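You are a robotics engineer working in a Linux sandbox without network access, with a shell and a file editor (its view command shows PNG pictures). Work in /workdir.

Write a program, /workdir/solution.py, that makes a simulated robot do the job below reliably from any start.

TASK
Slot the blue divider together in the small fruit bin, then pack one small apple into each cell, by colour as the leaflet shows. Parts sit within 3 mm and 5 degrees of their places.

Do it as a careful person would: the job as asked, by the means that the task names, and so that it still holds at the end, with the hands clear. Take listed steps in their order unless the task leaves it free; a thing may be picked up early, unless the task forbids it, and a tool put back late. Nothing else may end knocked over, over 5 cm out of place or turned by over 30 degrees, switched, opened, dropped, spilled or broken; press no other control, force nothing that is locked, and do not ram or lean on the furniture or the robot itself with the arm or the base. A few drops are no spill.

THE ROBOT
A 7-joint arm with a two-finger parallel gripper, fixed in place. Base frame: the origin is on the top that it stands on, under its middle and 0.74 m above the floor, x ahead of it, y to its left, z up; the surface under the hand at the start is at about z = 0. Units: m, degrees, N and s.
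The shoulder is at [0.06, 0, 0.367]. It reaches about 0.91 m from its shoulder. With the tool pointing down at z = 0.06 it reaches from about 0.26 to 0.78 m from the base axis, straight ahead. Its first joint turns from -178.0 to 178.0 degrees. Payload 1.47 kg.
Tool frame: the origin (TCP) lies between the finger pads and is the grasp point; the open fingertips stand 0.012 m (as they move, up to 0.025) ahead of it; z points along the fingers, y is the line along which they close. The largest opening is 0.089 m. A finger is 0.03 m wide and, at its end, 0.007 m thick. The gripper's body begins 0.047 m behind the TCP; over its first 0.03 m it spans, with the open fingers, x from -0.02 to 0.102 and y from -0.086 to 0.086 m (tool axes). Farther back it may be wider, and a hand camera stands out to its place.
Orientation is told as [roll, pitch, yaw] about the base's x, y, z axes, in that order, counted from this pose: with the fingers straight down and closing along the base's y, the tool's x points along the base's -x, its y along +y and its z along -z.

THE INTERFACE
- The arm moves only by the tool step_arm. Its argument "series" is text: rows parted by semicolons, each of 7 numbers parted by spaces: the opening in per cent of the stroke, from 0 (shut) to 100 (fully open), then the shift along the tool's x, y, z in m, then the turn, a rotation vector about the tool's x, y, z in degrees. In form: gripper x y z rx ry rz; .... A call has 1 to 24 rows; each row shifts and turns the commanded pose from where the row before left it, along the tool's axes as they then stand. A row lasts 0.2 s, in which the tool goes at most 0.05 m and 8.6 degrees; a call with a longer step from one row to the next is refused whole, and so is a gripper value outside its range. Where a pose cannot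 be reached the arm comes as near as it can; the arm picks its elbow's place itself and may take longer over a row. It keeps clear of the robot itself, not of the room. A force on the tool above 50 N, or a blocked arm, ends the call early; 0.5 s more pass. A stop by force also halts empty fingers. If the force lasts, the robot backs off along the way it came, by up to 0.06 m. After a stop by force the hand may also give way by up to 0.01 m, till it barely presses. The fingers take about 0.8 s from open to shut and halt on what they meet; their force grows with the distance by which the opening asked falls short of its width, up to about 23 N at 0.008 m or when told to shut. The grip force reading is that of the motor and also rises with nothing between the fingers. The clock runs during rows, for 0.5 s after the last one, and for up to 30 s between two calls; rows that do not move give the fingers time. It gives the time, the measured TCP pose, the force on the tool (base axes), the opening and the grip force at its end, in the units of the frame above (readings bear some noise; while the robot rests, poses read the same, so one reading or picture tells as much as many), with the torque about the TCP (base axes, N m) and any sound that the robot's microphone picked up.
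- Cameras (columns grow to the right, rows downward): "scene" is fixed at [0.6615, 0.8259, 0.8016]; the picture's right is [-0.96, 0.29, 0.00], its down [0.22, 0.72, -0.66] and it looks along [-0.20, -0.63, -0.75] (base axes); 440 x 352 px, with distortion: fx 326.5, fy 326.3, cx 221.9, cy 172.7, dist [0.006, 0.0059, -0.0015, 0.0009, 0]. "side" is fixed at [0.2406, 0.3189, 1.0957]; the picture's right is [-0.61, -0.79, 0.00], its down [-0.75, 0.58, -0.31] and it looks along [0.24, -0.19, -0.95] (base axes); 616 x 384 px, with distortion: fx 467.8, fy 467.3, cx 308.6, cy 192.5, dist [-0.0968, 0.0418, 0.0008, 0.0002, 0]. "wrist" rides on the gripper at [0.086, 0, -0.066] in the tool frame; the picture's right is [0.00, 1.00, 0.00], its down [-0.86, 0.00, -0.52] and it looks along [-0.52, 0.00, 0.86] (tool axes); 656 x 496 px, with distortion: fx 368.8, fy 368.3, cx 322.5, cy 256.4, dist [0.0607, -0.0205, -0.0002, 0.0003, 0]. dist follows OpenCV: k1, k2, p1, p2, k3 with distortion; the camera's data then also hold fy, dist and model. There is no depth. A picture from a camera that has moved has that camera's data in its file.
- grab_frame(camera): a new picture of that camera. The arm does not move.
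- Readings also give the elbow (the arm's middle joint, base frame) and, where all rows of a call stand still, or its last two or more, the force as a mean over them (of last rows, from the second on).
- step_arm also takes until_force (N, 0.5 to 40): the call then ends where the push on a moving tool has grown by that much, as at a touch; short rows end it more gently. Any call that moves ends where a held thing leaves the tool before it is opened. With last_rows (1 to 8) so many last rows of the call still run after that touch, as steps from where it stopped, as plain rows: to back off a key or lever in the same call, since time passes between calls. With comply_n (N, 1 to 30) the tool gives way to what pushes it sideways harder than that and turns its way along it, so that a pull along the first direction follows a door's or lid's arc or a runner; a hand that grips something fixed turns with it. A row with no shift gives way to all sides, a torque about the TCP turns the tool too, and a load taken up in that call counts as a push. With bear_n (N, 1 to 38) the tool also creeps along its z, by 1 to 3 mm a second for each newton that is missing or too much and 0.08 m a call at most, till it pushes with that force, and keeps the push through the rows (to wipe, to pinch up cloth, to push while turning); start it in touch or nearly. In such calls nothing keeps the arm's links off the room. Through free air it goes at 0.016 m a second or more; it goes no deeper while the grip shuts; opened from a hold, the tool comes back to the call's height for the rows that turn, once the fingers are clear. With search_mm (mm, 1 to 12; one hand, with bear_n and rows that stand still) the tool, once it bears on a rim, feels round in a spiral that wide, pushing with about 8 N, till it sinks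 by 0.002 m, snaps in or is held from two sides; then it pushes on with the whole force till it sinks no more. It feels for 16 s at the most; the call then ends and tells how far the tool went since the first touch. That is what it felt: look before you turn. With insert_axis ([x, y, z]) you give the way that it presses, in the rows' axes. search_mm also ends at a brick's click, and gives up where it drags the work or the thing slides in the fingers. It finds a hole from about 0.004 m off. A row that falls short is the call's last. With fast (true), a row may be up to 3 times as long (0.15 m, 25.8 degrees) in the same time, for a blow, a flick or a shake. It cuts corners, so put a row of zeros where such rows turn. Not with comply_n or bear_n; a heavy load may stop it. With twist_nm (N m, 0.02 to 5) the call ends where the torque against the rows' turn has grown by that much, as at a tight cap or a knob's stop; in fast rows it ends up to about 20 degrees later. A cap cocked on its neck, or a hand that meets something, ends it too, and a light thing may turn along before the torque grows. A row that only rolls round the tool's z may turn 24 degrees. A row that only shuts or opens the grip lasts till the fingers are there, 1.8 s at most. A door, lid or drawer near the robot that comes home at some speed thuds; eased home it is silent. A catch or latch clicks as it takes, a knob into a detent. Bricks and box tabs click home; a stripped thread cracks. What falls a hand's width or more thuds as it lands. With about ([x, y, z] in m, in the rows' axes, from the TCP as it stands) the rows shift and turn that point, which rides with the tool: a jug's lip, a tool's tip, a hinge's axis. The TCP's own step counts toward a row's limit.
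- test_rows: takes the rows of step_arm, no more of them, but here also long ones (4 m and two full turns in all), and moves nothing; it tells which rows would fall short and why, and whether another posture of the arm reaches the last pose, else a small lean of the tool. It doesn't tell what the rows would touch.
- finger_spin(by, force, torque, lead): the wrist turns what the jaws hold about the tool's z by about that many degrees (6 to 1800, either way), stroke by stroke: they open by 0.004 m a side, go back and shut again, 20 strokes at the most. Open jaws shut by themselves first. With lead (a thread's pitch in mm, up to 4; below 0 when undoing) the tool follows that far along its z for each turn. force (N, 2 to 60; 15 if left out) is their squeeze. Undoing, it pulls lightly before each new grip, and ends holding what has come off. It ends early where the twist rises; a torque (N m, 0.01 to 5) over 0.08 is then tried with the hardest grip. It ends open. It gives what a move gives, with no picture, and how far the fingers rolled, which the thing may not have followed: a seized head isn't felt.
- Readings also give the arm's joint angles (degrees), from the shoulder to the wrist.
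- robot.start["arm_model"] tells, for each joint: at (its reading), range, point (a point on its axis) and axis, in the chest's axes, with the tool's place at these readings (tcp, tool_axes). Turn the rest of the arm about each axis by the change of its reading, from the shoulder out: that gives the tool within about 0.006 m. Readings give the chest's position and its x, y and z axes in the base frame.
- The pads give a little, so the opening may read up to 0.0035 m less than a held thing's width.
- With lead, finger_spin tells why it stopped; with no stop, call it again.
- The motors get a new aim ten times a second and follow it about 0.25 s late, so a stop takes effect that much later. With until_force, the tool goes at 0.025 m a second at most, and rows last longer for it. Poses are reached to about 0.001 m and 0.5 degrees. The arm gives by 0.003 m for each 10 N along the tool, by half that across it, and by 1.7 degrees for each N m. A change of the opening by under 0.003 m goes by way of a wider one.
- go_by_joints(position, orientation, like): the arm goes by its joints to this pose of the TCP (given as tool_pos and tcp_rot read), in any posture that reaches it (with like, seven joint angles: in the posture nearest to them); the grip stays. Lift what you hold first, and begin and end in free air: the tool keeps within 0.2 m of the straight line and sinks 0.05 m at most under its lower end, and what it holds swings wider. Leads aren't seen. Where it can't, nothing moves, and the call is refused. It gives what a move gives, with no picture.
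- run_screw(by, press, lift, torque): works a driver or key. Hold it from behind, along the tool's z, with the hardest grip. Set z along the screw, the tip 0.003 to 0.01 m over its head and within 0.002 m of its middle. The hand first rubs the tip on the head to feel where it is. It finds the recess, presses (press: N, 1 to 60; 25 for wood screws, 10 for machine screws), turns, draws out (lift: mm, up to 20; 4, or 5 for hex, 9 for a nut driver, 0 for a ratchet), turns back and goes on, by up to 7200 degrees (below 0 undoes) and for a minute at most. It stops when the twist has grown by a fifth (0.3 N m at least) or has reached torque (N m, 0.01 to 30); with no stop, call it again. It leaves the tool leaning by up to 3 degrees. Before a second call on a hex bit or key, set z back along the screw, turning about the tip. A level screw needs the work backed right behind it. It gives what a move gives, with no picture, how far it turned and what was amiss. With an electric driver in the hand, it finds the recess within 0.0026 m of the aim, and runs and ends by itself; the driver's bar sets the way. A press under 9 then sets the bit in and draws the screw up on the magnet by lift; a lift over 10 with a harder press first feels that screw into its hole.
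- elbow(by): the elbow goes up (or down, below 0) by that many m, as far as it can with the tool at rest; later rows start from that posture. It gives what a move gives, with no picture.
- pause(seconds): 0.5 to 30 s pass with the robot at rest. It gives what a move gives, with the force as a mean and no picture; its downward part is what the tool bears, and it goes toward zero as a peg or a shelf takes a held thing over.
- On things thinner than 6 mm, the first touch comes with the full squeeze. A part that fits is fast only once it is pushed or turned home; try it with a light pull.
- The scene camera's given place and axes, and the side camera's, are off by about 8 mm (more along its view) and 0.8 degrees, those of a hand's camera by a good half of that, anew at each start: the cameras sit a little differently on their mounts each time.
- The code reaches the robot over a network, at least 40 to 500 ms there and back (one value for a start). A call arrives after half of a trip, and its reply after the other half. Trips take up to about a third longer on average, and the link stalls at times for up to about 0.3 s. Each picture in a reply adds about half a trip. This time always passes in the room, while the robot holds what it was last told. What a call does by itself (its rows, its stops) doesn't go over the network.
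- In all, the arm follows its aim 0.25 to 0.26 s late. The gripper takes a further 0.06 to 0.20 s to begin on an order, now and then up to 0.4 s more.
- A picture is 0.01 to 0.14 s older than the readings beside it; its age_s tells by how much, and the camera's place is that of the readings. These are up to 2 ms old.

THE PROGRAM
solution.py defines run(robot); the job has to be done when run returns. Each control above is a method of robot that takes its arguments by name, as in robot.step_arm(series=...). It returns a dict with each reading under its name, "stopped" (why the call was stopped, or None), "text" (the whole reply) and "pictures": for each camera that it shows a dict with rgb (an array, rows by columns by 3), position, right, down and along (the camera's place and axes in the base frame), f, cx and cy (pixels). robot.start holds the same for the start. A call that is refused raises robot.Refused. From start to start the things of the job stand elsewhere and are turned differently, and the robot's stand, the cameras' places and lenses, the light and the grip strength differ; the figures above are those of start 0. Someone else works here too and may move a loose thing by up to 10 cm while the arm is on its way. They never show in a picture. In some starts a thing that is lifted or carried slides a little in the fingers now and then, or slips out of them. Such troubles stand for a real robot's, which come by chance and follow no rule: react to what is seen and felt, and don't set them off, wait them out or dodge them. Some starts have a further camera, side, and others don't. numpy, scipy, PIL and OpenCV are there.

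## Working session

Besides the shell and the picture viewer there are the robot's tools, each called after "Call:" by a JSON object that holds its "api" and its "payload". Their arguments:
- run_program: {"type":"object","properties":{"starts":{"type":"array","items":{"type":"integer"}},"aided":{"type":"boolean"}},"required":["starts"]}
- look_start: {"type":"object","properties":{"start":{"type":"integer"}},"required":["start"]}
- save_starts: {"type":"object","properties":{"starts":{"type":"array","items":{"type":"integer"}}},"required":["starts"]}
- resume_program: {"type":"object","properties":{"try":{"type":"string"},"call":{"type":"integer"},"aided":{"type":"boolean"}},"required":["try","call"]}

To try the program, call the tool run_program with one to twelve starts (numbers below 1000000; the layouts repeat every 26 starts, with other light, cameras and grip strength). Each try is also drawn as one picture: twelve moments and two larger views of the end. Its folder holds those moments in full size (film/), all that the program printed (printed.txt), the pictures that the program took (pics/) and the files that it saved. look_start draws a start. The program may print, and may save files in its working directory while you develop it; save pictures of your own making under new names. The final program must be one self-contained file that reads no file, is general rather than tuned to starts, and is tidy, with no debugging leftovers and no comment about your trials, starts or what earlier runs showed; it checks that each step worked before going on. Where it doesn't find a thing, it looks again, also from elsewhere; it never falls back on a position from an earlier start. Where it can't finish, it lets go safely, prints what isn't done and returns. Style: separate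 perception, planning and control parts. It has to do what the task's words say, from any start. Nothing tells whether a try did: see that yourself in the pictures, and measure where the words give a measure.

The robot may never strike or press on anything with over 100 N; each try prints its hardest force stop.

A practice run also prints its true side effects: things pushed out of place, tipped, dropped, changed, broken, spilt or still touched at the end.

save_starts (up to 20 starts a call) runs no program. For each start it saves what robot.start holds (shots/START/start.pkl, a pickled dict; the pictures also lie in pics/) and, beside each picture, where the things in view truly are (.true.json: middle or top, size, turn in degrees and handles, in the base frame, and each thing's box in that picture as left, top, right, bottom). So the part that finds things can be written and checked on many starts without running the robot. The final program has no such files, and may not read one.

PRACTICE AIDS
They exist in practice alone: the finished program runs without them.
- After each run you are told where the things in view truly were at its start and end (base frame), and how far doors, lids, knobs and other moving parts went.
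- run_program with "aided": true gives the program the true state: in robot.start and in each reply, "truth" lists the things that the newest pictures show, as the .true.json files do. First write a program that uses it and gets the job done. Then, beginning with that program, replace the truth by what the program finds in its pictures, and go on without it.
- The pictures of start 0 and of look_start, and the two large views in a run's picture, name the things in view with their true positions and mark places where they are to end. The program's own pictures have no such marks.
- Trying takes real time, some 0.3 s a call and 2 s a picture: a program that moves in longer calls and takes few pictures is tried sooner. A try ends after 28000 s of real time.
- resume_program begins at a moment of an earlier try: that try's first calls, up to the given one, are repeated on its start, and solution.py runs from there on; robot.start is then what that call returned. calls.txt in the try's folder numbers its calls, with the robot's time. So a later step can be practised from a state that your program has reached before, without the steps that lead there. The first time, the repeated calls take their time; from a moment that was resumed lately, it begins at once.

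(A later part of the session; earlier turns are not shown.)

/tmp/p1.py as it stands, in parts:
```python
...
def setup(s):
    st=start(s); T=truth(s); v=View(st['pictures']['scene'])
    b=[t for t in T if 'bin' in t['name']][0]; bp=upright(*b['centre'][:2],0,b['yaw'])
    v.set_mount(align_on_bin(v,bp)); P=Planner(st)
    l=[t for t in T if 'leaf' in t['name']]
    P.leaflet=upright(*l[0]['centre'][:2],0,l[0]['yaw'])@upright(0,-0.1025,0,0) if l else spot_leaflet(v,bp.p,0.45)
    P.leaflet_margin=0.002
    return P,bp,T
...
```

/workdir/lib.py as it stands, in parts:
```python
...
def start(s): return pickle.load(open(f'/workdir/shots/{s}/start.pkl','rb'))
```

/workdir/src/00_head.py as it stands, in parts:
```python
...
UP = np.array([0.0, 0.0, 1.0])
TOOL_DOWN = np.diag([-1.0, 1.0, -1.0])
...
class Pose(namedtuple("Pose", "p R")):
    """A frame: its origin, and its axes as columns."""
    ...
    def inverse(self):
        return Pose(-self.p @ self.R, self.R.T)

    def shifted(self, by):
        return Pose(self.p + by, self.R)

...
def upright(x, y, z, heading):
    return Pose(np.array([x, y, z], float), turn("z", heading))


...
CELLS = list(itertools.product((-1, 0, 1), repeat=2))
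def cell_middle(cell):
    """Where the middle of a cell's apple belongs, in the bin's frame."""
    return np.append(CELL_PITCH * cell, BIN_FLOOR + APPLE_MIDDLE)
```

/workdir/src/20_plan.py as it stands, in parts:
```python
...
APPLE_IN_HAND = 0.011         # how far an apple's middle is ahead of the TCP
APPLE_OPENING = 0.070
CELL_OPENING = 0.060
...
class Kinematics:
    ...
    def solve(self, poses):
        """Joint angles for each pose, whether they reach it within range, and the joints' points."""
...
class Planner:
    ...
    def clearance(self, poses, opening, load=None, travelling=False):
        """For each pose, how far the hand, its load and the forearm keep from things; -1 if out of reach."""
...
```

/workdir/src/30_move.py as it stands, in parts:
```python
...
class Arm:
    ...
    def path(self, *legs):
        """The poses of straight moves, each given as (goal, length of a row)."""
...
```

```bash
cd /workdir && cat src/10_see.py
```

```text
# ======================================================================================
# Perception
# ======================================================================================

Strip = namedtuple("Strip", "kind pose")
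Apple = namedtuple("Apple", "colour middle outline")   # outline: level offsets from the middle


def colour_mask(rgb, colour):
    r, g, b = np.moveaxis(np.asarray(rgb, np.float32) + 1.0, -1, 0)
    if colour == "orange":
        return (g > 0.40 * r) & (g < 0.77 * r + 25 * (r > 250)) & (b < 0.62 * g) & (b < 0.45 * r) & (r > 60)
    if colour == "red":
        return (g < 0.52 * r) & (b > 0.62 * g) & (b < 0.6 * r) & (r > 45)
    if colour == "yellow":
        return (g > 0.75 * r + 22 * (r > 250)) & (g < 1.12 * r) & (b < 0.57 * g) & (r > 75)
    if colour == "green":
        return (g > 1.12 * r) & (b < 0.6 * g) & (g > 55)
    if colour == "blue":
        return (b > 1.9 * r) & (b > 1.45 * g) & (b > 40)
    if colour == "purple":
        return (b > 1.35 * g) & (r > 1.03 * g) & (b > 1.1 * r) & (b < 1.9 * r)
    raise ValueError(colour)


class View:
    """A picture with its camera. A mount is the camera's error: a shift and a turn in its axes."""

    def __init__(self, picture, mount=None):
        self.rgb = np.asarray(picture["rgb"], np.float32)
        self.smooth = cv2.GaussianBlur(self.rgb, (0, 0), 0.8)
        self.size = np.array(self.rgb.shape[1::-1])
        self.focal = np.array([picture["f"], picture.get("fy", picture["f"])], float)
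        self.centre = np.array([picture["cx"], picture["cy"]], float)
        self.distortion = np.array(picture.get("dist", np.zeros(5)), float)
        axes = np.column_stack([picture["right"], picture["down"], picture["along"]])
        self.told = Pose(np.array(picture["position"], float), Rotation.from_matrix(axes).as_matrix())
        self.set_mount(np.zeros(6) if mount is None else mount)
        self._masks = {}

    def set_mount(self, mount):
        self.camera = self.told @ Pose(mount[:3], turn_by(mount[3:]))

    def mask(self, colour):
        if colour not in self._masks:
            self._masks[colour] = colour_mask(self.smooth, colour)
        return self._masks[colour]

    def project(self, points):
        seen = self.camera.local(points)
        x, y = np.moveaxis(np.clip(seen[..., :2] / np.maximum(seen[..., 2:], 1e-4), -1.5, 1.5), -1, 0)
        k1, k2, p1, p2, k3 = self.distortion
        rr = x * x + y * y
        gain = 1 + rr * (k1 + rr * (k2 + rr * k3))
        bent = [x * gain + 2 * p1 * x * y + p2 * (rr + 2 * x * x),
                y * gain + 2 * p2 * x * y + p1 * (rr + 2 * y * y)]
        return np.stack(bent, -1) * self.focal + self.centre

    def rays(self, pixels):
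        flat = (np.asarray(pixels, float).reshape(-1, 1, 2) - self.centre) / self.focal
        straight = cv2.undistortPoints(flat, np.eye(3), self.distortion)[:, 0]
        return unit(np.column_stack([straight, np.ones(len(straight))])) @ self.camera.R.T

    def on_level(self, pixels, z):
        """Where the pixels' rays meet the height z; far away for rays that never do."""
        rays = self.rays(pixels)
        return self.camera.p + rays * ((z - self.camera.p[2]) / np.minimum(rays[:, 2:], -1e-3))

    def inside(self, pixels, margin=0):
        return ((pixels >= margin) & (pixels <= self.size - 1 - margin)).all(-1)

    def pixels_per_metre(self, point):
        return self.focal[0] / max(self.camera.local(point)[2], 1e-3)

    def share(self, colour, points):
        """The share of the points in view that show the colour; None if most are out of view."""
        pixels = self.project(points)
        seen = self.inside(pixels)
        return float(sample(self.mask(colour), pixels[seen]).mean()) if seen.mean() > 0.5 else None


def sample(image, pixels):
    return map_coordinates(np.asarray(image, np.float32), [pixels[..., 1], pixels[..., 0]],
                           order=1, mode="nearest")


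def blobs(mask, least_area):
    """The pixels of each connected patch of the mask, largest first."""
    _, labels, stats, _ = cv2.connectedComponentsWithStats(mask.astype(np.uint8))
    areas = stats[1:, cv2.CC_STAT_AREA]
    return [np.argwhere(labels == i + 1)[:, ::-1].astype(float)
            for i in np.argsort(-areas) if areas[i] >= least_area]


def find_edges(view, channel, pixels, normals, reach, least_step):
    """Where the channel falls most steeply along each normal, and whether that is a clear edge."""
    offsets = np.arange(-reach - 1, reach + 1.01, 0.25)
    lines = pixels[:, None] + offsets[None, :, None] * normals[:, None]
    profile = sample(channel, lines)
    fall = profile[:, :-8] - profile[:, 8:]
    best = fall.argmax(1)
    rows = np.arange(len(best))
    near = np.abs(np.arange(fall.shape[1]) - best[:, None]) <= 6
    weight = np.maximum(fall - 0.6 * fall[rows, best][:, None], 0) * near + 1e-9
    offset = (weight * offsets[4:-4]).sum(1) / weight.sum(1)
    clear = (view.inside(lines, 1).all(1) & (fall[rows, best] > least_step)
             & (best > 0) & (best < fall.shape[1] - 1))
    return pixels + offset[:, None] * normals, clear


class Outline:
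    """The convex outline of a patch of pixels, to be compared with that of a convex shape."""

    DIRECTIONS = np.column_stack([np.cos(np.arange(72) * np.pi / 36), np.sin(np.arange(72) * np.pi / 36)])

    def __init__(self, view, pixels, grow=0.5):
        self.view = view
        extent = pixels @ self.DIRECTIONS.T
        self.known = view.inside(pixels[extent.argmax(0)], 2)
        self.extent = extent.max(0) + grow

    def errors(self, corners):
        """By how many pixels the shape reaches past the patch, in each direction."""
        over = (self.view.project(corners) @ self.DIRECTIONS.T).max(0) - self.extent
        return np.where(self.known, over, np.minimum(over, 0))


# ---- the bin -------------------------------------------------------------------------

def spot_bin(view):
    """The bin's rough pose from its orange outline, or None."""
    mask = cv2.morphologyEx(view.mask("orange").astype(np.uint8), cv2.MORPH_OPEN, np.ones((3, 3)))
    divider = view.mask("blue") | view.mask("red") | view.mask("yellow") | view.mask("green")
    filled = cv2.morphologyEx(mask, cv2.MORPH_CLOSE, np.ones((15, 15))).astype(bool)
    best = None
    for pixels in blobs(mask.astype(bool) | (filled & divider), 600)[:2]:
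        outline = Outline(view, pixels)
        middle = view.on_level(pixels.mean(0), BIN_RIM)[0]
        scale = view.pixels_per_metre(middle)
        for heading in range(0, 180, 30):
            fit = least_squares(
                lambda v: outline.errors(upright(v[0], v[1], 0, v[2]).apply(bin_corners())) / scale,
                [middle[0], middle[1], heading], loss="cauchy", f_scale=0.004, x_scale=[0.01, 0.01, 5])
            if np.median(np.abs(fit.fun)) < 0.012 and (best is None or fit.cost < best.cost):
                best = fit
    return None if best is None else upright(best.x[0], best.x[1], 0, best.x[2])


def align_on_bin(view, bin_pose):
    """The mount of a fixed camera that puts the bin, whose pose is known, where the view shows it."""
    seen = spot_bin(view)
    if seen is None:
        return np.zeros(6)
    pixels = view.project(turned_like(seen, bin_pose).apply(bin_corners()))

    def errors(mount):
        view.set_mount(mount)
        off = view.project(bin_pose.apply(bin_corners())) - pixels
        return np.append(off.ravel() / 2, mount / ([0.01] * 3 + [0.8] * 3))

    return least_squares(errors, np.zeros(6), x_scale=[0.01] * 3 + [0.8] * 3).x


def rim_edges(view, pose, reach):
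    """The rim's edges that face the camera cleanly, found near where the pose puts them.

    Gives the points in the bin's frame, the axis that each one's edge fixes, the pixels found,
    the edges' normals in the picture, and how many points were looked for.
    """
    eye = pose.local(view.camera.p)
    r, g, b = np.moveaxis(view.rgb, -1, 0)
    kinds = [(BIN_OUTER, BIN_RIM - 0.0003, r - b, 0.0, 25), (BIN_INNER, BIN_RIM + 0.0003, -g, 0.03, 15)]
    found, sought, lit = [], 0, view.smooth[..., 0] > 70
    for (half, z, channel, inset, step), axis, side in itertools.product(kinds[:2 if reach <= 4 else 1], (0, 1), (-1, 1)):
        if side * eye[axis] > half[axis] - inset:
            continue
        points = np.full((40, 3), z)
        points[:, axis] = side * half[axis]
        points[:, 1 - axis] = np.linspace(-0.9, 0.9, 40) * half[1 - axis]
        pixels = view.project(pose.apply(points))
        along = unit(view.project(pose.apply(points + 0.001 * np.eye(3)[1 - axis])) - pixels + 1e-9)
        outward = view.project(pose.apply(points + 0.001 * side * np.eye(3)[axis])) - pixels
        normals = unit(outward - (outward * along).sum(1, keepdims=True) * along + 1e-9)
        edges, clear = find_edges(view, channel, pixels, normals, reach, step)
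        clear &= sample(view.mask("orange"), edges - 2.5 * normals) > 0.5
        sought += (view.inside(pixels, 8) & (sample(lit, pixels) > 0.5)).sum()
        found.append((points[clear], np.full(clear.sum(), axis), edges[clear], normals[clear]))
    return [np.concatenate(part) for part in zip(*found)] + [sought]


def rim_errors(view, pose, edges):
    points, _, pixels, normals, _ = edges
    return ((view.project(pose.apply(points)) - pixels) * normals).sum(1)


def rim_is_matched(view, pose, edges):
    good = np.abs(rim_errors(view, pose, edges)) < 1.0
    return good.sum() > 0.55 * edges[4] and min((good & (edges[1] == axis)).sum() for axis in (0, 1)) >= 12


def bin_is_there(view, pose):
    """Whether what the view shows of the rim is where the pose puts it."""
    edges = rim_edges(view, pose, 4)
    good = np.abs(rim_errors(view, pose, edges)) < 2.5
    return good.sum() >= max(12, 0.3 * edges[4])


def fit_bin(view, guess):
    """The bin's exact pose from a guess that is a few millimetres off at most, or None."""
    v = np.array([guess.p[0], guess.p[1], guess.heading])

    def pose_of(v):
        return upright(v[0], v[1], guess.p[2], v[2])

    for reach in (12, 6, 3, 3):
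        edges = rim_edges(view, pose_of(v), reach)
        start = v
        v = least_squares(lambda v: np.append(rim_errors(view, pose_of(v), edges), (v - start) / [0.01, 0.01, 4]),
                          v, loss="cauchy", f_scale=reach / 6, x_scale=[0.001, 0.001, 0.4]).x
    return pose_of(v) if rim_is_matched(view, pose_of(v), edges) else None


def calibrate_on_bin(views, guess):
    """The bin's pose and the hand camera's mount from several views of the bin, or None."""
    v = np.array([guess.p[0], guess.p[1], 0.0, guess.heading, 0, 0, 0, 0, 0, 0])
    spread = np.array([1, 1, 0.002, 100] + [0.005] * 3 + [0.6] * 3)
    prior = v.copy()

    def mounted(v):
        for view in views:
            view.set_mount(v[4:])
        return upright(*v[:4])

    def errors(v):
        pose = mounted(v)
        return np.concatenate([rim_errors(view, pose, e) for view, e in zip(views, edges)] + [(v - prior) / spread])

    for reach in (24, 14, 8, 3, 3):
        pose = mounted(v)
        edges = [rim_edges(view, pose, reach) for view in views]
        v = least_squares(errors, v, loss="cauchy", f_scale=reach / 6,
                          x_scale=[0.001] * 3 + [0.3] + [0.001] * 3 + [0.2] * 3).x
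    pose = mounted(v)
    if all(rim_is_matched(view, pose, e) for view, e in zip(views, edges)):
        return pose, v[4:]
    return None


# ---- the leaflet ---------------------------------------------------------------------

def saturation(rgb):
    return 1 - (rgb.min(-1) + 8) / (rgb.max(-1) + 8)


def sheet_samples():
    """Points of the leaflet that are printed in colour, and points close by them that are blank."""
    square = np.array([place for place in grid(*[[-1, -0.5, 0, 0.5, 1]] * 2) if np.abs(place).max() == 1])
    pictures = ([(middle, SKETCH_SIDES) for middle in SKETCHES]
                + [(CLOSE_UP, np.diag(CLOSE_UP_HALF)), (PLAN, np.diag(PLAN_HALF))])
    printed = np.vstack([middle + size * square @ sides for middle, sides in pictures for size in (0.45, 0.88)])
    near = np.vstack([middle + 1.14 * square @ sides for middle, sides in pictures])
    margins = np.vstack([grid([-0.204, 0.204], np.linspace(0.02, 0.29, 10)),
                         grid(np.linspace(-0.19, 0.19, 14), [0.146, 0.243]), grid(np.linspace(0.08, 0.19, 5), [0.29])])
    return on_sheet(printed), on_sheet(np.vstack([near, margins]))


class LeafletMatch:
    """How much places (x, y, heading) look like the leaflet: colour in its pictures, paper between."""

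    def __init__(self, view):
        self.view = view
        colourful = np.clip((saturation(view.smooth) - 0.18) / 0.2, 0, 1)
        paper = (1 - colourful) * (view.smooth.max(-1) > 70)
        self.parts = list(zip(sheet_samples(), (colourful, paper)))

    def scores(self, places, every=1):
        c, s = np.cos(np.radians(places[:, 2:])), np.sin(np.radians(places[:, 2:]))
        score = 1.0
        for points, image in self.parts:
            x, y, z = points[::every].T
            world = np.stack([places[:, :1] + c * x - s * y, places[:, 1:2] + s * x + c * y, z + 0 * c], -1)
            pixels = self.view.project(world)
            score = score * np.where(self.view.inside(pixels), sample(image, pixels), 0.4).mean(1)
        return score


def spot_leaflet(view, around, reach):
    """The leaflet's pose within reach of a point, facing the robot's side, or None."""
    match = LeafletMatch(view)
    steps = np.arange(-reach, reach + 0.001, 0.025)
    places = grid(around[0] + steps, around[1] + steps, np.arange(-180, 180, 10))
    facing = wrap(places[:, 2] + 90 - np.degrees(np.arctan2(places[:, 1], places[:, 0])))
    places = places[(np.abs(facing) < 70) & (np.hypot(places[:, 0], places[:, 1]) > 0.3)]
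    if len(places) == 0:
        return None
    scores = np.concatenate([match.scores(part, 5) for part in np.array_split(places, 1 + len(places) // 1000)])
    scale = np.array([0.01, 0.01, 3.0])
    fits = [minimize(lambda v: -match.scores((v * scale)[None])[0], place / scale, method="Nelder-Mead",
                     options={"initial_simplex": place / scale + np.vstack([np.zeros(3), np.eye(3)]), "xatol": 0.02})
            for place in places[np.argsort(-scores)[:8]]]
    best = min(fits, key=lambda fit: fit.fun)
    x, y, heading = best.x * scale
    return upright(x, y, 0, heading) if -best.fun > 0.36 else None


def sheet_colour(view, leaflet, place, radius):
    """The apple colour that is printed at a place on the leaflet, or None."""
    points = leaflet.apply(on_sheet(place + radius * grid(*[np.linspace(-0.7, 0.7, 5)] * 2)))
    shares = {colour: view.share(colour, points) or 0.0 for colour in APPLE_COLOURS}
    colour = max(shares, key=shares.get)
    return colour if shares[colour] > 0.5 else None


def read_leaflet(view, leaflet):
    """The colour for each (column, row) of the picture "from above" and the colours' order; or None."""
    pitch = CELL_PITCH * PLAN_HALF / BIN_OUTER
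    plan = {cell: sheet_colour(view, leaflet, PLAN + pitch * cell, 0.005) for cell in CELLS}
    if None in plan.values():
        return None
    icons = [sheet_colour(view, leaflet, np.array(place), 0.007) for place in STEP_ICONS]
    return plan, list(dict.fromkeys([colour for colour in icons if colour] + list(APPLE_COLOURS)))


def behind_leaflet(view, leaflet, point):
    """Whether the leaflet's sheet is what the view shows in the point's direction."""
    right, up = on_sheet(np.eye(2))
    axes = np.array([right, up, np.cross(right, up)])
    eye, end = leaflet.local([view.camera.p, point]) @ axes.T
    if eye[2] * end[2] >= 0:
        return False
    x, y, _ = eye + (end - eye) * eye[2] / (eye[2] - end[2])
    return abs(x) < LEAFLET_WIDTH / 2 and 0 < y < LEAFLET_SHEET


# ---- the strips ----------------------------------------------------------------------

def spot_colour(view, colour, z, keep):
    """The middle of the largest gathering of a colour at the height z among the points kept."""
    pixels = np.argwhere(view.mask(colour))[:, ::-1]
    pixels = pixels[::max(1, len(pixels) // 1500)]
    if len(pixels) < 20:
        return None
    points = view.on_level(pixels, z)
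    points = points[keep(points)]
    if len(points) < 20:
        return None
    near = np.linalg.norm(points[:, None] - points[None], axis=-1) < 0.16
    return points[near[near.sum(1).argmax()]].mean(0)


def blue_outline(view, pixels):
    """A blue patch's outline, its border found to a part of a pixel."""
    patch = np.zeros(view.rgb.shape[:2], np.uint8)
    patch[pixels[:, 1].astype(int), pixels[:, 0].astype(int)] = 1
    border = np.vstack(cv2.findContours(patch, cv2.RETR_EXTERNAL, cv2.CHAIN_APPROX_NONE)[0])[:, 0].astype(float)
    soft = cv2.GaussianBlur(patch.astype(np.float32), (0, 0), 1.5)
    normals = -unit(np.column_stack([sample(np.gradient(soft, axis=a), border) for a in (1, 0)]) + 1e-9)
    edges, clear = find_edges(view, view.rgb[..., 2] - view.rgb[..., 0], border, normals, 2.5, 20)
    return Outline(view, np.where(clear[:, None], edges, border), grow=0.0)


def find_standing_strips(view, floor):
    """The strips that stand apart on their edges at the height floor."""
    strips = []
    for pixels in blobs(view.mask("blue"), 300):
        points = view.on_level(pixels[::3], floor + 0.75 * STRIP_HEIGHT)
        along = np.linalg.svd(points - points.mean(0), full_matrices=False)[2][0]
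        if not 0.17 < np.ptp(points @ along) < 0.33 or not view.inside(pixels, 2).all():
            continue
        outline = blue_outline(view, pixels)
        middle = points.mean(0)
        scale = view.pixels_per_metre(middle)

        def pose_of(v):
            return (upright(v[0], v[1], floor, v[2]) @ Pose(np.zeros(3), turn("x", v[3]))
                    @ upright(0, 0, STRIP_HEIGHT / 2, 0))

        def errors(v, kind):
            return np.append(outline.errors(pose_of(v).apply(strip_corners(kind))) / scale, v[3] * 3e-5)

        heading = np.degrees(np.arctan2(along[1], along[0]))
        fits = [(least_squares(errors, [middle[0], middle[1], heading, lean], args=(kind,), loss="soft_l1",
                               f_scale=0.0005, x_scale=[0.001, 0.001, 0.5, 2]), kind)
                for kind in STRIP_LENGTH for lean in (-6, 6)]
        fit, kind = min(fits, key=lambda pair: pair[0].cost)
        if np.abs(fit.fun).max() < 0.003 and abs(fit.x[3]) < 25:
            strips.append(Strip(kind, pose_of(fit.x)))
    return strips


def strip_is_there(view, strip):
    """Whether a close view shows the strip's top edge where it is thought to be."""
    side = np.sign(strip.pose.local(view.camera.p)[0])
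    shares = [view.share("blue", strip.pose.apply(grid(side * np.linspace(0, 0.075, 30), [y], [STRIP_HEIGHT / 2]))) or 0.0
              for y in (0, -0.005, 0.005)]
    return shares[0] > 0.8 and min(shares[1:]) < 0.3


def slot_is_filled(view, bin_pose, slot):
    """Whether a strip's top edge shows all along the slot."""
    half = STRIP_LENGTH[slot.kind] / 2 - 0.006
    pose = bin_pose @ slot.pose
    shares = [view.share("blue", pose.apply(grid(np.linspace(a, b, 20), [0], [STRIP_HEIGHT / 2])))
              for a, b in ((-half, -0.06), (-0.03, 0.03), (0.06, half))]
    return all(share is not None and share > 0.7 for share in shares)


# ---- the apples ----------------------------------------------------------------------

def chroma(rgb):
    logs = np.log(rgb + 12.0)
    return np.stack([logs[..., 0] - logs[..., 1], logs[..., 1] - logs[..., 2]], -1)


def cone(axis, half_angle, count=72):
    """Rays round an axis, and for each the way outward."""
    first = unit(np.cross(axis, [0.3, 0.9, 0.1]))
    angles = np.linspace(0, 2 * np.pi, count, endpoint=False)[:, None]
    outward = np.cos(angles) * first + np.sin(angles) * np.cross(axis, first)
    return np.cos(half_angle) * axis + np.sin(half_angle) * outward, outward


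def fit_ball(view, colour, middle):
    """The cone of rays that grazes an apple near middle: axis, half angle and rays; or None."""
    eye = view.camera.p
    axis = unit(middle - eye)
    half_angle = np.arcsin(min(APPLE_RADIUS / np.linalg.norm(middle - eye), 0.9))
    core = view.project(eye + np.vstack([cone(axis, half_angle * f, 24)[0] for f in (0.4, 0.6, 0.75)]))
    core = core[view.inside(core) & (sample(view.mask(colour), core) > 0.5)]
    if len(core) < 20:
        return None
    tones = chroma(view.smooth)
    own = np.median([sample(tones[..., k], core) for k in (0, 1)], axis=1)
    likeness = -np.minimum(np.linalg.norm((tones - own) * [1.5, 1.0], axis=-1), 0.7)
    for share in (0.35, 0.15, 0.1):
        rays, outward = cone(axis, half_angle)
        pixels = view.project(eye + rays)
        normals = unit(view.project(eye + rays + 0.002 * outward) - pixels + 1e-9)
        reach = max(2.0, round(share * half_angle * view.focal[0]))
        edges, clear = find_edges(view, likeness, pixels, normals, reach, 0.05)
        clear &= sample(view.mask(colour), edges - normals * max(2.0, 0.04 * half_angle * view.focal[0])) > 0.5
        if clear.sum() < 24:
            return None
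        rays = view.rays(edges[clear])
        fit = least_squares(lambda v: np.arccos(np.clip(rays @ unit(axis + v[:2] @ outward[[0, 18]]), -1, 1)) - v[2],
                            [0, 0, half_angle], loss="cauchy", f_scale=0.05 * half_angle)
        axis, half_angle = unit(axis + fit.x[:2] @ outward[[0, 18]]), fit.x[2]
    rays = rays[np.abs(fit.fun) < 0.12 * half_angle]
    return (axis, half_angle, rays) if len(rays) >= 24 else None


def measure_apple(view, colour, guess):
    """The apple of that colour near the guess, taken to be at the guess's height; or None."""
    ball = fit_ball(view, colour, guess + APPLE_BULGE * UP)
    if ball is None:
        return None
    axis, half_angle, rays = ball
    distance = (guess[2] + APPLE_BULGE - view.camera.p[2]) / min(axis[2], -1e-3)
    if not 0.8 < distance * np.sin(half_angle) / APPLE_RADIUS < 1.25:
        return None
    middle = view.camera.p + distance * axis - APPLE_BULGE * UP
    grazed = view.camera.p + rays * distance * np.cos(half_angle)
    return Apple(colour, middle, (grazed - middle)[:, :2])


def apple_is_there(view, apple):
    seen = measure_apple(view, apple.colour, apple.middle)
    note("  there?", seen and (seen.middle - apple.middle) * 1000)
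    return seen is not None and level_distance(seen.middle, apple.middle) < 0.007


def find_apples(view, z):
    """Round patches of an apple's colour and size, taken to have their middles at the height z."""
    apples = []
    for colour in APPLE_COLOURS:
        mask = view.mask(colour).astype(np.uint8)
        solid = np.zeros_like(mask)
        contours, family = cv2.findContours(mask, cv2.RETR_CCOMP, cv2.CHAIN_APPROX_SIMPLE)
        for contour, (_, _, _, parent) in zip(contours, family[0] if contours else []):
            if parent >= 0 and cv2.contourArea(contour) < 0.15 * cv2.contourArea(contours[parent]):
                cv2.drawContours(solid, [contour], -1, 1, -1)
        depth = cv2.distanceTransform(np.pad(mask | solid, 1), cv2.DIST_L2, 5)[1:-1, 1:-1]
        peaks = np.argwhere((depth >= 3) & (depth >= cv2.dilate(depth, np.ones((7, 7)))))
        taken = []
        for row, column in sorted(peaks.tolist(), key=lambda peak: -depth[peak[0], peak[1]]):
            guess = view.on_level([column, row], z + APPLE_BULGE)[0] - APPLE_BULGE * UP
            radius = APPLE_RADIUS * view.pixels_per_metre(guess)
            if (np.hypot(*guess[:2]) > 1.1 or not 0.55 < depth[row, column] / radius < 1.3
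                    or any(np.linalg.norm(guess - other) < 1.4 * APPLE_RADIUS for other in taken)):
                continue
            apple = measure_apple(view, colour, guess)
            if apple is not None and stands_out(view, apple):
                taken.append(apple.middle)
                apples.append(apple)
    return apples


def stands_out(view, apple):
    """Whether the apple's disc is of its colour and lies on the table, the tray or the bin."""
    eye = view.camera.p
    axis, angle = unit(apple.middle + APPLE_BULGE * UP - eye), APPLE_RADIUS / np.linalg.norm(apple.middle - eye)
    disc = eye + np.vstack([cone(axis, angle * f, 24)[0] for f in (0.45, 0.75)])
    ring = view.project(eye + cone(axis, angle * 1.35, 36)[0])
    ring = ring[view.inside(ring)]
    if (view.share(apple.colour, disc) or 0.0) < 0.7 or len(ring) < 12:
        return False
    r, g, _ = np.moveaxis(view.smooth, -1, 0)
    return sample(view.mask(apple.colour), ring).mean() < 0.45 and sample(g > 0.97 * r, ring).mean() < 0.6
```

```bash
cd /workdir && cat /tmp/p1.py && cat lib.py truth.py dev/mock.py && time python3 /tmp/p1.py
```

```text
import sys; sys.path.insert(0,'/workdir')
from lib import *
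from truth import truth
import time
def setup(s):
    st=start(s); T=truth(s); v=View(st['pictures']['scene'])
    b=[t for t in T if 'bin' in t['name']][0]; bp=upright(*b['centre'][:2],0,b['yaw'])
    v.set_mount(align_on_bin(v,bp)); P=Planner(st)
    l=[t for t in T if 'leaf' in t['name']]
    P.leaflet=upright(*l[0]['centre'][:2],0,l[0]['yaw'])@upright(0,-0.1025,0,0) if l else spot_leaflet(v,bp.p,0.45)
    P.leaflet_margin=0.002
    return P,bp,T
def tr(f,*a):
    try: return f(*a)
    except OutOfReach as e: return None
if __name__=='__main__':
  for s in range(26):
    P,bp,T=setup(s); out='%2d'%s; t0=time.time()
    S=sorted([t for t in T if 'divider' in t['name']],key=lambda t:(t['name'][0],np.hypot(t['centre'][0]-.06,t['centre'][1])))
    for t,slot in zip(S,SLOTS):
        sp=upright(*t['centre'],t['yaw']); g=tr(P.strip_grasp,Strip(slot.kind,sp),bp@slot.pose)
        if g is None: out+=' NONE'; continue
        z=sp.R.T@g[0].R[:,2]; out+=' (%3.0f,%3.0f)'%(np.degrees(np.arcsin(z[0])),np.degrees(np.arctan2(z[1],-z[2])))
        for al in (0,-.085,.085):
            p=tr(P.pressing,bp@slot.pose@upright(al,0,.02,0)); l='X' if p is None else '%.0f'%np.degrees(np.arccos(-p.R[2,2].clip(-1,1)))
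            if l!='0': out+='p'+l
    t1=time.time(); out+=' |'
    A=[Apple('red',np.array(t['centre']),0.027*Outline.DIRECTIONS) for t in T if t['name']=='small apple']
    for a,cell in zip(A,CELLS):
        g=tr(P.apple_grasp,a,[o for o in A if o is not a],bp@upright(*cell_middle(cell),0))
        out+=' NONE' if g is None else ' %2.0f'%np.degrees(np.arccos(-g[0].R[2,2].clip(-1,1)))
    print(out,'%.1f %.1f s'%(t1-t0,time.time()-t1),flush=True)
"""offline helpers"""
import glob,json,cv2,numpy as np,pickle
np.set_printoptions(precision=4,suppress=True,linewidth=200)
src="".join(open(f).read() for f in sorted(glob.glob('/workdir/src/[0-8]*.py')))
def note(*a): print(*a)
exec(compile(src,'sol','exec'),globals())
def pic(run,n,cam='wrist'):
    f=glob.glob(f'/workdir/runs/{run}*/pics/{n:03d}_{cam}.png')[0]
    d=json.load(open(f[:-3]+'json')); d['rgb']=cv2.imread(f)[...,::-1].copy(); return d
def start(s): return pickle.load(open(f'/workdir/shots/{s}/start.pkl','rb'))
import json,glob,pickle,numpy as np
def truth(s):
    T={}
    for f in glob.glob(f'shots/{s}/pics/*.true.json'):
        for t in json.load(open(f))['things']:
            T[(t['name'],tuple(t['centre']))]=t
    return list(T.values())
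if __name__=='__main__':
  for s in range(26):
    st=pickle.load(open(f'shots/{s}/start.pkl','rb'))
    T=truth(s)
    print(s,st['tool_pos'],st['tcp_rot'],list(st['pictures']),st['joint angles'])
    for t in T:
        if t['name']!='small apple': print('   ',t['name'][:8],t['centre'],t['yaw'],'r=%.2f'%np.hypot(*t['centre'][:2]), t['size'] if s<2 or 'bin' in t['name'] else '',end=';')
    print()
import sys; sys.path.insert(0,'/workdir')
import pickle,numpy as np,runpy,os
from scipy.spatial.transform import Rotation as R
from truth import truth
class Mock:
    class Refused(Exception): pass
    def __init__(s,n):
        s.start=pickle.load(open(f'/workdir/shots/{n}/start.pkl','rb')); s.start['truth']=truth(n)
        s.p=np.array(s.start['tool_pos']); s.R=R.from_euler('xyz',s.start['tcp_rot'],degrees=True).as_matrix()@np.diag([-1,1,-1.]); s.n=0
    def rep(s):
        s.n+=1
        return dict(tool_pos=s.p.tolist(),tcp_rot=R.from_matrix(s.R@np.diag([-1,1,-1.])).as_euler('xyz',degrees=True).tolist(),gripper_width=0.089,ft_force=[0,0,0],torque=[0,0,0],stopped=None,text='',time=s.n)
    def step_arm(s,series,**k):
        for row in series.split(';'):
            v=np.array(row.split(),float); assert np.linalg.norm(v[1:4])<=0.05 and np.linalg.norm(v[4:])<=8.6,v
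            s.p=s.p+s.R@v[1:4]; s.R=s.R@R.from_rotvec(v[4:],degrees=True).as_matrix()
        return s.rep()
    def go_by_joints(s,position,orientation,like):
        s.p=np.array(position); s.R=R.from_euler('xyz',orientation,degrees=True).as_matrix()@np.diag([-1,1,-1.]); return s.rep()
    def pause(s,seconds): return s.rep()
    def grab_frame(s,camera): return dict(pictures={camera:s.start['pictures'][camera]})
if __name__=='__main__':
    for n in sys.argv[1:]:
        os.chdir('/workdir'); m=Mock(int(n)); os.chdir('/tmp')
        runpy.run_path('/workdir/solution.py')['run'](m); print(n,'ok',m.n)
 0 (  0,  0) (  0, 26) (  0,  0) (  0, 12) | 10 10 10  5  5  5  0  0  0 1.7 1.8 s
 1 ( 12, -0) NONE (  0,  0) ( 32, -0) |  5  5  5  0  0  0  0  0  0 1.4 1.8 s
 2 (  0,  0) ( -4, -0)p10 (  0,  0) ( -4, -0)p10 |  0  0  5  0  5 10  5  5 10 1.0 1.6 s
 3 (  0,  0) (  0,  0) (  0,  0) (  0,  0) | 10 10 10  5  5  5  5  0  0 1.1 1.8 s
 4 (  0,  0) (  4,  8)p10 (  0,  0) ( -4,  0)p10 | NONE 10  5 10 10  5  5  5 10 1.1 1.8 s
 5 (  0,  0) (  0,  0) (  0,  0) (  0,  0) |  5  5  5  5  0 15  0 10 25 1.1 1.8 s
 6 ( -8, -0)p10p10 ( -4, -0) ( -8, -0)p10p20 ( -4, -0)p10 | NONE 10 NONE 10  5  0  5  5  0 1.0 1.4 s
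 7 ( -4,  0) (  0,  0) ( -4,  0) (  0,  0) |  0  0  0  0  0  5  0  0 15 1.1 1.8 s
 8 (  0,  0) ( 16, -0) (  0,  0) (  0,  0) | NONE 10 10  5  5  5  5  0  0 1.1 2.0 s
 9 ( -4,  0) ( -4,  0) ( -4,  0) ( -4,  0) |  0  0  0  5  0  5  5  5 20 1.0 1.6 s
10 (  0,  0) ( -4, -0)p10 (  0,  0) ( -4, -0)p10 | NONE NONE 10 10 10 10  0  5 10 1.0 1.9 s
11 ( -4,  0) ( -4,  0) ( -4,  0) ( -4,  0) |  5  0  0  0  0  5  0  0 10 1.1 1.7 s
12 ( -4,  0)p10 (  0,  0) ( -4,  0)p10 ( -4,  0) | 10  5  0  5  5  5  5  0 10 1.0 1.6 s
13 (  0,  0) (  0,  0) (  0,  0) (  0,  0) | NONE 10 10 10  5  5  5  5  0 1.1 1.9 s
14 (  0,  0) (  0, 18) (  0,  0)p10 (  0,  4) | 10 10 10  5  5  5  0  0  0 1.3 1.7 s
15 ( 16, -0) NONE (  0,  0) ( 20, 12) | 10 10 NONE  5  5 10  0  0  5 2.2 2.2 s
16 (  4, -0) ( 24, 16) (  0,  0) ( 28, -0) | 10 10 10  5  5  5  0  0  0 1.5 1.8 s
17 ( -4, -0) (  0,  0) ( -4, -0) (  0,  0) |  5  5  5  5  0 10  0  0 15 1.1 1.8 s
18 (  0,  0) (  0,  0) (  0,  0) (  0,  0) |  5  0  5  0  0 10  0  5 30 1.1 1.9 s
19 (  0,  0) (  0, 22) (  0,  0) (  0,  8) |  5  5  5  0  0  0  0  0  0 1.3 1.6 s
20 (  0,  0) (  4, 16) (  0,  0) (  0,  4) | 10 10 10  5  5  0  5  0  0 1.3 1.8 s
21 (  0,  0) ( 28, -0) (  0,  0) (  8, -0) | 10 10 10  5  5  5  5  0  0 1.1 1.8 s
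22 ( -4,  0) (  0,  0) ( -4,  0) ( -4,  0) |  0  0  5  0  0  0  0  5 15 1.1 1.8 s
23 ( -8,  0)p10p10 ( -4,  0) ( -4,  0)p10 ( -4,  0)p10 | 10  5  5 10  5 NONE 10  5 NONE 1.0 1.4 s
24 (  0,  0) (  0, 18) (  0,  0) (  0,  4) |  5 10 10  0  5  5  0  0  0 1.3 1.6 s
25 ( -4,  0) (  0,  0) ( -4,  0) (  0,  0) |  0  0  0  5  0 25  5  0 25 1.1 1.9 s
real	1m21.400s
user	1m23.397s
sys	0m0.220s
```

View /workdir/start0/pics/000_scene.png

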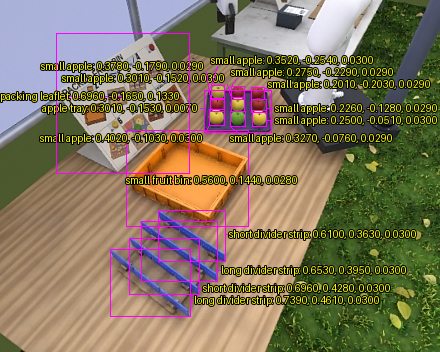

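```bash
cd /workdir && cat > /tmp/p2.py <<'E'
import sys; sys.path.insert(0,'/tmp'); sys.path.insert(0,'/workdir')
from p1 import *
st=start(0); print(st['arm_model'])
for s in (0,4,6,10,23):
    P,bp,T=setup(s)
    A=[np.array(t['centre']) for t in T if t['name']=='small apple']
    print('layout',s,'bin',bp.p,bp.heading)
    ih=Pose(APPLE_IN_HAND*UP,TOOL_DOWN.T)
    for cell in CELLS:
        tg=bp@upright(*cell_middle(cell),0)
        o=''
        for q in (90,-90):
            pose=tg@upright(0,0,0,q)@ih.inverse()
            j,ok,_=P.kinematics.solve([pose,pose.shifted(.11*UP)])
            o+=' | %s %s %s'%(np.round(j[0]).astype(int),ok,np.round(1000*P.clearance([pose,pose.shifted(.11*UP)],CELL_OPENING)))
        print(cell,np.round(tg.p[:2],2),o)
    for a in A:
        poses=[upright(*a,yaw)@ih.inverse() for yaw in range(0,360,30)]
        print(np.round(a,3),np.round(1000*P.clearance(poses,APPLE_OPENING)))
E
python3 /tmp/p2.py
```

```text
{'at': [-51.01, -17.18, 5.09, 139.4, 1.77, 57.73, 132.91], 'range': [[-175.0, 175.0], [-116.0, 118.0], [-175.0, 175.0], [-3.0, 181.0], [-175.0, 175.0], [-95.0, 178.0], [-175.0, 175.0]], 'point': [[0.06, 0.0, 0.0], [0.06, 0.0, 0.0], [0.0056, 0.0673, 0.28], [0.0406, 0.0314, 0.2954], [0.2677, -0.2094, 0.178], [0.2677, -0.2094, 0.178], [0.3194, -0.2651, 0.081]], 'axis': [[0.0, 0.0, 1.0], [0.7773, 0.6291, 0.0], [-0.1858, 0.2296, 0.9554], [0.7209, 0.6925, -0.0262], [0.5756, -0.6194, -0.5339], [0.7325, 0.6807, 0.0], [0.0, 0.0, -1.0]], 'slides': [False, False, False, False, False, False, False], 'tcp': [0.3194, -0.2651, -0.0688], 'tool_axes': [[-1.0, 0.0002, 0.0], [0.0002, 1.0, 0.0], [0.0, 0.0, -1.0]]}
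layout 0 bin [0.56  0.144 0.   ] -45.0
(-1, -1) [0.44 0.15]  | [ 22  27   0 140   0  13 157] [ True  True] [ 40. 151.] | [ 22  27   0 140   0  13 -23] [ True  True] [ 40. 151.]
(-1, 0) [0.5  0.21]  | [ 25  35   0 124   0  22 160] [ True  True] [ 40. 151.] | [ 25  35   0 124   0  22 -20] [ True  True] [ 40. 151.]
(-1, 1) [0.55 0.26]  | [ 28  44   0 106   0  31 163] [False False] [-1000. -1000.] | [ 28  44   0 106   0  31 -17] [ True  True] [ 40. 151.]
(0, -1) [0.5  0.09]  | [ 11  31   0 131   0  18 146] [ True  True] [ 40. 151.] | [ 11  31   0 131   0  18 -34] [ True  True] [ 40. 151.]
(0, 0) [0.56 0.14]  | [ 16  39   0 115   0  26 151] [ True  True] [ 40. 151.] | [ 16  39   0 115   0  26 -29] [ True  True] [ 40. 151.]
(0, 1) [0.62 0.2 ]  | [ 20  48   0  97   0  35 155] [ True  True] [ 40. 151.] | [ 20  48   0  97   0  35 -25] [ True  True] [ 40. 151.]
(1, -1) [0.57 0.03]  | [  3  37   0 118   0  24 138] [ True  True] [ 40. 140.] | [  3  37   0 118   0  24 -42] [ True  True] [ 40. 140.]
(1, 0) [0.62 0.08]  | [  8  45   0 103   0  32 143] [ True  True] [ 40. 142.] | [  8  45   0 103   0  32 -37] [ True  True] [ 40. 142.]
(1, 1) [0.68 0.14]  | [ 13  55   0  83   0  42 147] [ True  True] [ 40. 145.] | [ 13  55   0  83   0  42 -33] [ True  True] [ 40. 145.]
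[ 0.25  -0.051  0.03 ] [-1000. -1000. -1000. -1000. -1000. -1000. -1000. -1000. -1000. -1000. -1000. -1000.]
[ 0.226 -0.128  0.029] [-1000. -1000. -1000. -1000. -1000. -1000. -1000. -1000. -1000. -1000. -1000. -1000.]
[ 0.201 -0.203  0.029] [-1000. -1000. -1000. -1000. -1000. -1000. -1000. -1000. -1000. -1000. -1000. -1000.]
[ 0.327 -0.076  0.029] [-1000. -1000. -1000. -1000. -1000. -1000. -1000. -1000. -1000. -1000. -1000. -1000.]
[ 0.301 -0.152  0.03 ] [-1000. -1000. -1000. -1000. -1000. -1000. -1000. -1000. -1000. -1000. -1000. -1000.]
[ 0.275 -0.229  0.029] [-1000. -1000. -1000. -1000. -1000. -1000. -1000. -1000. -1000. -1000. -1000. -1000.]
[ 0.402 -0.103  0.03 ] [-1000.    40.    40.    40.    40.    40.    40.    40.    40.    40.    40. -1000.]
[ 0.378 -0.179  0.029] [   39.    39.    39.    39.    37.    33.    39.    39.    39.    39.    39. -1000.]
[ 0.352 -0.254  0.03 ] [   40.    40.    40.    40.    40.    40.    30.    40.    40.    40.    40. -1000.]
layout 4 bin [0.392 0.023 0.   ] 123.00000000000001
(-1, -1) [ 0.51 -0.01]  | [ -1  31   0 132   0  17 -34] [ True  True] [ 40. 134.] | [ -1  31   0 132   0  17 146] [ True  True] [ 40. 134.]
(-1, 0) [ 0.44 -0.05]  | [ -8  25   0 145   0  10 -41] [ True  True] [ 40. 150.] | [ -8  25   0 145   0  10 139] [ True  True] [ 40. 150.]
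(-1, 1) [ 0.37 -0.09]  | [-17  20   0 156   0   4 -50] [False  True] [-1000.   150.] | [-17  20   0 156   0   4 130] [False  True] [-1000.   145.]
(0, -1) [0.46 0.07]  | [  9  26   0 141   0  12 -24] [ True  True] [ 40. 150.] | [  9  26   0 141   0  12 156] [ True  True] [ 40. 150.]
(0, 0) [0.39 0.02]  | [  4  20   0 155   0   5 -29] [False  True] [-1000.   150.] | [  4  20   0 155   0   5 151] [False  True] [-1000.   150.]
(0, 1) [ 0.33 -0.02]  | [ -4  16   0 167   0  -3 -37] [False  True] [-1000.   112.] | [ -4  16   0 167   0  -3 143] [False  True] [-1000.    84.]
(1, -1) [0.41 0.14]  | [ 22  24   0 146   0  10 -11] [ True  True] [ 40. 150.] | [ 22  24   0 146   0  10 169] [False False] [-1000. -1000.]
(1, 0) [0.34 0.1 ]  | [ 19  18   0 161   0   1 -14] [False  True] [-1000.   130.] | [ 19  18   0 161   0   1 166] [False False] [-1000. -1000.]
(1, 1) [0.28 0.05]  | [ 14  14   0 174   0  -8 -19] [False False] [-1000. -1000.] | [ 14  14   0 174   0  -8 161] [False False] [-1000. -1000.]
[ 0.137 -0.133  0.03 ] [-1000. -1000. -1000. -1000. -1000. -1000. -1000. -1000. -1000. -1000. -1000. -1000.]
[ 0.106 -0.207  0.029] [-1000. -1000. -1000. -1000. -1000. -1000. -1000. -1000. -1000. -1000. -1000. -1000.]
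[ 0.075 -0.28   0.029] [-1000. -1000. -1000. -1000. -1000. -1000. -1000. -1000. -1000. -1000. -1000. -1000.]
[ 0.211 -0.163  0.029] [-1000. -1000. -1000. -1000. -1000. -1000. -1000. -1000. -1000. -1000. -1000. -1000.]
[ 0.179 -0.237  0.03 ] [-1000. -1000. -1000. -1000. -1000. -1000. -1000. -1000. -1000. -1000. -1000. -1000.]
[ 0.147 -0.311  0.029] [-1000. -1000. -1000. -1000. -1000. -1000. -1000. -1000. -1000. -1000. -1000. -1000.]
[ 0.284 -0.196  0.03 ] [-1000. -1000. -1000. -1000. -1000. -1000. -1000. -1000. -1000. -1000. -1000. -1000.]
[ 0.254 -0.27   0.029] [-1000. -1000. -1000. -1000. -1000. -1000. -1000. -1000. -1000. -1000. -1000. -1000.]
[ 0.222 -0.342  0.03 ] [   40.    40.    40.    40.    40.    40.    40.    40.    40.    40. -1000.    40.]
layout 6 bin [ 0.304 -0.15   0.   ] -95.0
(-1, -1) [ 0.23 -0.06]  | [-18  14   0 181   0 -15 167] [False False] [-1000. -1000.] | [-18  14   0 181   0 -15 -13] [False False] [-1000. -1000.]
(-1, 0) [ 0.31 -0.06]  | [-14  16   0 168   0  -4 171] [False False] [-1000. -1000.] | [-14  16   0 168   0  -4  -9] [False  True] [-1000.   100.]
(-1, 1) [ 0.39 -0.07]  | [-12  21   0 154   0   5 173] [False False] [-1000. -1000.] | [-12  21   0 154   0   5  -7] [False  True] [-1000.    68.]
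(0, -1) [ 0.23 -0.14]  | [-41  14   0 175   0  -9 144] [False False] [-1000. -1000.] | [-41  14   0 175   0  -9 -36] [False False] [-1000. -1000.]
(0, 0) [ 0.3  -0.15]  | [-31  17   0 163   0  -1 153] [False  True] [-1000.    69.] | [-31  17   0 163   0  -1 -27] [False  True] [-1000.   103.]
(0, 1) [ 0.38 -0.16]  | [-26  22   0 150   0   7 159] [ True  True] [ 40. 124.] | [-26  22   0 150   0   7 -21] [ True  True] [19. 76.]
(1, -1) [ 0.22 -0.23]  | [-56  17   0 165   0  -1 129] [False  True] [-1000.    87.] | [-56  17   0 165   0  -1 -51] [False  True] [-1000.    87.]
(1, 0) [ 0.3  -0.24]  | [-45  21   0 154   0   5 140] [False  True] [-1000.   129.] | [-45  21   0 154   0   5 -40] [False  True] [-1000.   150.]
(1, 1) [ 0.37 -0.24]  | [-38  26   0 142   0  12 147] [ True  True] [ 40. 132.] | [-38  26   0 142   0  12 -33] [ True  True] [27. 84.]
[ 0.235 -0.385  0.03 ] [   40.    40.    40.    40.    40.    40.    40.    40.    40.    40. -1000.    40.]
[ 0.236 -0.466  0.029] [   39.    39.    39.    39.    39.    39.    39.    39.    39.    39. -1000.    39.]
[ 0.236 -0.545  0.029] [   39.    39.    39.    39.    39.    39.    39.    39.    39. -1000. -1000.    39.]
[ 0.315 -0.384  0.029] [   39.    39.    39.    39.    39.    39.    39.    39.    39.    39. -1000.    39.]
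[ 0.315 -0.465  0.03 ] [   40.    40.    40.    40.    40.    40.    40.    40.    40.    40. -1000.    40.]
[ 0.18  -0.643  0.025] [   35.    35.    35.    35.    35.    35.    35.    35.    35. -1000.    35.    35.]
[ 0.395 -0.385  0.03 ] [   40.    40.    40.    40.    40.    40.    40.    25.    40.    40. -1000.    40.]
[ 0.396 -0.465  0.029] [   39.    39.    39.    39.    39.    39.    39.    39.    39.    39. -1000.    39.]
[ 0.396 -0.544  0.03 ] [   40.    40.    40.    40.    40.    40.    40.    40.    40.    40. -1000.    40.]
layout 10 bin [0.378 0.049 0.   ] 131.0
(-1, -1) [0.5  0.03]  | [  4  30   0 134   0  16 -37] [ True  True] [ 40. 151.] | [  4  30   0 134   0  16 143] [ True  True] [ 40. 151.]
(-1, 0) [ 0.44 -0.02]  | [ -3  24   0 146   0  10 -44] [ True  True] [ 40. 151.] | [ -3  24   0 146   0  10 136] [ True  True] [ 40. 151.]
(-1, 1) [ 0.38 -0.07]  | [-12  20   0 156   0   4 -53] [False  True] [-1000.   151.] | [-12  20   0 156   0   4 127] [False  True] [-1000.   150.]
(0, -1) [0.44 0.1 ]  | [ 15  25   0 144   0  11 -26] [ True  True] [ 40. 151.] | [ 15  25   0 144   0  11 154] [ True  True] [ 40. 151.]
(0, 0) [0.38 0.05]  | [  9  20   0 157   0   3 -32] [False  True] [-1000.   151.] | [  9  20   0 157   0   4 148] [False  True] [-1000.   143.]
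(0, 1) [ 0.32 -0.  ]  | [ -1  15   0 168   0  -4 -42] [False  True] [-1000.   108.] | [ -1  15   0 168   0  -4 138] [False  True] [-1000.    84.]
(1, -1) [0.38 0.17]  | [ 28  23   0 150   0   8 -13] [ True  True] [ 40. 151.] | [ 28  23   0 150   0   8 167] [False False] [-1000. -1000.]
(1, 0) [0.32 0.12]  | [ 24  17   0 164   0  -1 -17] [False  True] [-1000.   109.] | [ 24  17   0 164   0  -1 163] [False False] [-1000. -1000.]
(1, 1) [0.26 0.06]  | [ 18  14   0 177   0 -10 -23] [False False] [-1000. -1000.] | [ 18  14   0 177   0 -10 157] [False False] [-1000. -1000.]
[ 0.225 -0.086  0.03 ] [-1000. -1000. -1000. -1000. -1000. -1000. -1000. -1000. -1000. -1000. -1000. -1000.]
[ 0.17  -0.145  0.029] [-1000. -1000. -1000. -1000. -1000. -1000. -1000. -1000. -1000. -1000. -1000. -1000.]
[ 0.116 -0.202  0.029] [-1000. -1000. -1000. -1000. -1000. -1000. -1000. -1000. -1000. -1000. -1000. -1000.]
[ 0.284 -0.14   0.029] [-1000. -1000. -1000. -1000. -1000. -1000. -1000. -1000. -1000. -1000. -1000. -1000.]
[ 0.228 -0.198  0.03 ] [-1000. -1000. -1000. -1000. -1000. -1000. -1000. -1000. -1000. -1000. -1000. -1000.]
[ 0.172 -0.257  0.029] [-1000. -1000. -1000. -1000. -1000. -1000. -1000. -1000. -1000. -1000. -1000. -1000.]
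[ 0.459 -0.246  0.026] [   27.    29.    19.     4.     8.    14.   -20.     1.    19.     4.     8. -1000.]
[ 0.287 -0.255  0.029] [-1000. -1000. -1000. -1000. -1000. -1000. -1000. -1000. -1000. -1000. -1000. -1000.]
[ 0.232 -0.312  0.03 ] [   40.    40.    40.    40.    40.    40.    40.    40.    40.    40. -1000.    40.]
layout 23 bin [0.345 0.069 0.   ] -91.0
(-1, -1) [0.27 0.16]  | [  37   16    0  168    0   -4 -142] [False  True] [-1000.    63.] | [ 37  16   0 168   0  -4  38] [False  True] [-1000.    76.]
(-1, 0) [0.35 0.16]  | [  29   20    0  156    0    4 -150] [False  True] [-1000.   113.] | [ 29  20   0 156   0   4  30] [False  True] [-1000.   123.]
(-1, 1) [0.42 0.16]  | [  23   26    0  142    0   12 -156] [ True  True] [ 40. 106.] | [ 23  26   0 142   0  12  24] [ True  True] [-1. 56.]
(0, -1) [0.27 0.07]  | [  19   14    0  175    0   -9 -160] [False False] [-1000. -1000.] | [ 19  14   0 175   0  -9  20] [False False] [-1000. -1000.]
(0, 0) [0.34 0.07]  | [  14   18    0  162    0    0 -165] [False False] [-1000. -1000.] | [ 14  18   0 162   0   0  15] [False  True] [-1000.   127.]
(0, 1) [0.42 0.07]  | [  11   23    0  148    0    9 -168] [False False] [-1000. -1000.] | [ 11  23   0 148   0   9  12] [ True  True] [ 3. 60.]
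(1, -1) [ 0.27 -0.02]  | [ -5  14   0 178   0 -11 176] [False False] [-1000. -1000.] | [ -5  14   0 178   0 -11  -4] [False False] [-1000. -1000.]
(1, 0) [ 0.34 -0.02]  | [ -4  17   0 164   0  -1 177] [False False] [-1000. -1000.] | [ -4  17   0 164   0  -1  -3] [False  True] [-1000.   131.]
(1, 1) [ 0.42 -0.02]  | [ -3  23   0 149   0   8 178] [False False] [-1000. -1000.] | [ -3  23   0 149   0   8  -2] [ True  True] [ 7. 64.]
[ 0.16  -0.169  0.03 ] [-1000. -1000. -1000. -1000. -1000. -1000. -1000. -1000. -1000. -1000. -1000. -1000.]
[ 0.162 -0.25   0.029] [-1000. -1000. -1000. -1000. -1000. -1000. -1000. -1000. -1000. -1000. -1000. -1000.]
[ 0.163 -0.329  0.029] [-1000. -1000. -1000. -1000. -1000. -1000. -1000. -1000. -1000. -1000. -1000. -1000.]
[ 0.24  -0.168  0.029] [-1000. -1000. -1000. -1000. -1000. -1000. -1000. -1000. -1000. -1000. -1000. -1000.]
[ 0.24  -0.248  0.03 ] [-1000. -1000. -1000. -1000. -1000. -1000. -1000. -1000. -1000. -1000. -1000. -1000.]
[ 0.464 -0.459  0.025] [   35.    35.    35.    35.    35.    35.    35.    35.    35.    35. -1000.    35.]
[ 0.32  -0.168  0.03 ] [-1000. -1000. -1000. -1000. -1000. -1000. -1000. -1000. -1000. -1000. -1000. -1000.]
[ 0.322 -0.248  0.029] [   39.    39.    39.    39.    39.    39.    39.    39.    39.    39. -1000. -1000.]
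[ 0.322 -0.327  0.03 ] [   40.    40.    40.    40.    40.    40.    40.    40.    40.    40. -1000.    40.]
```

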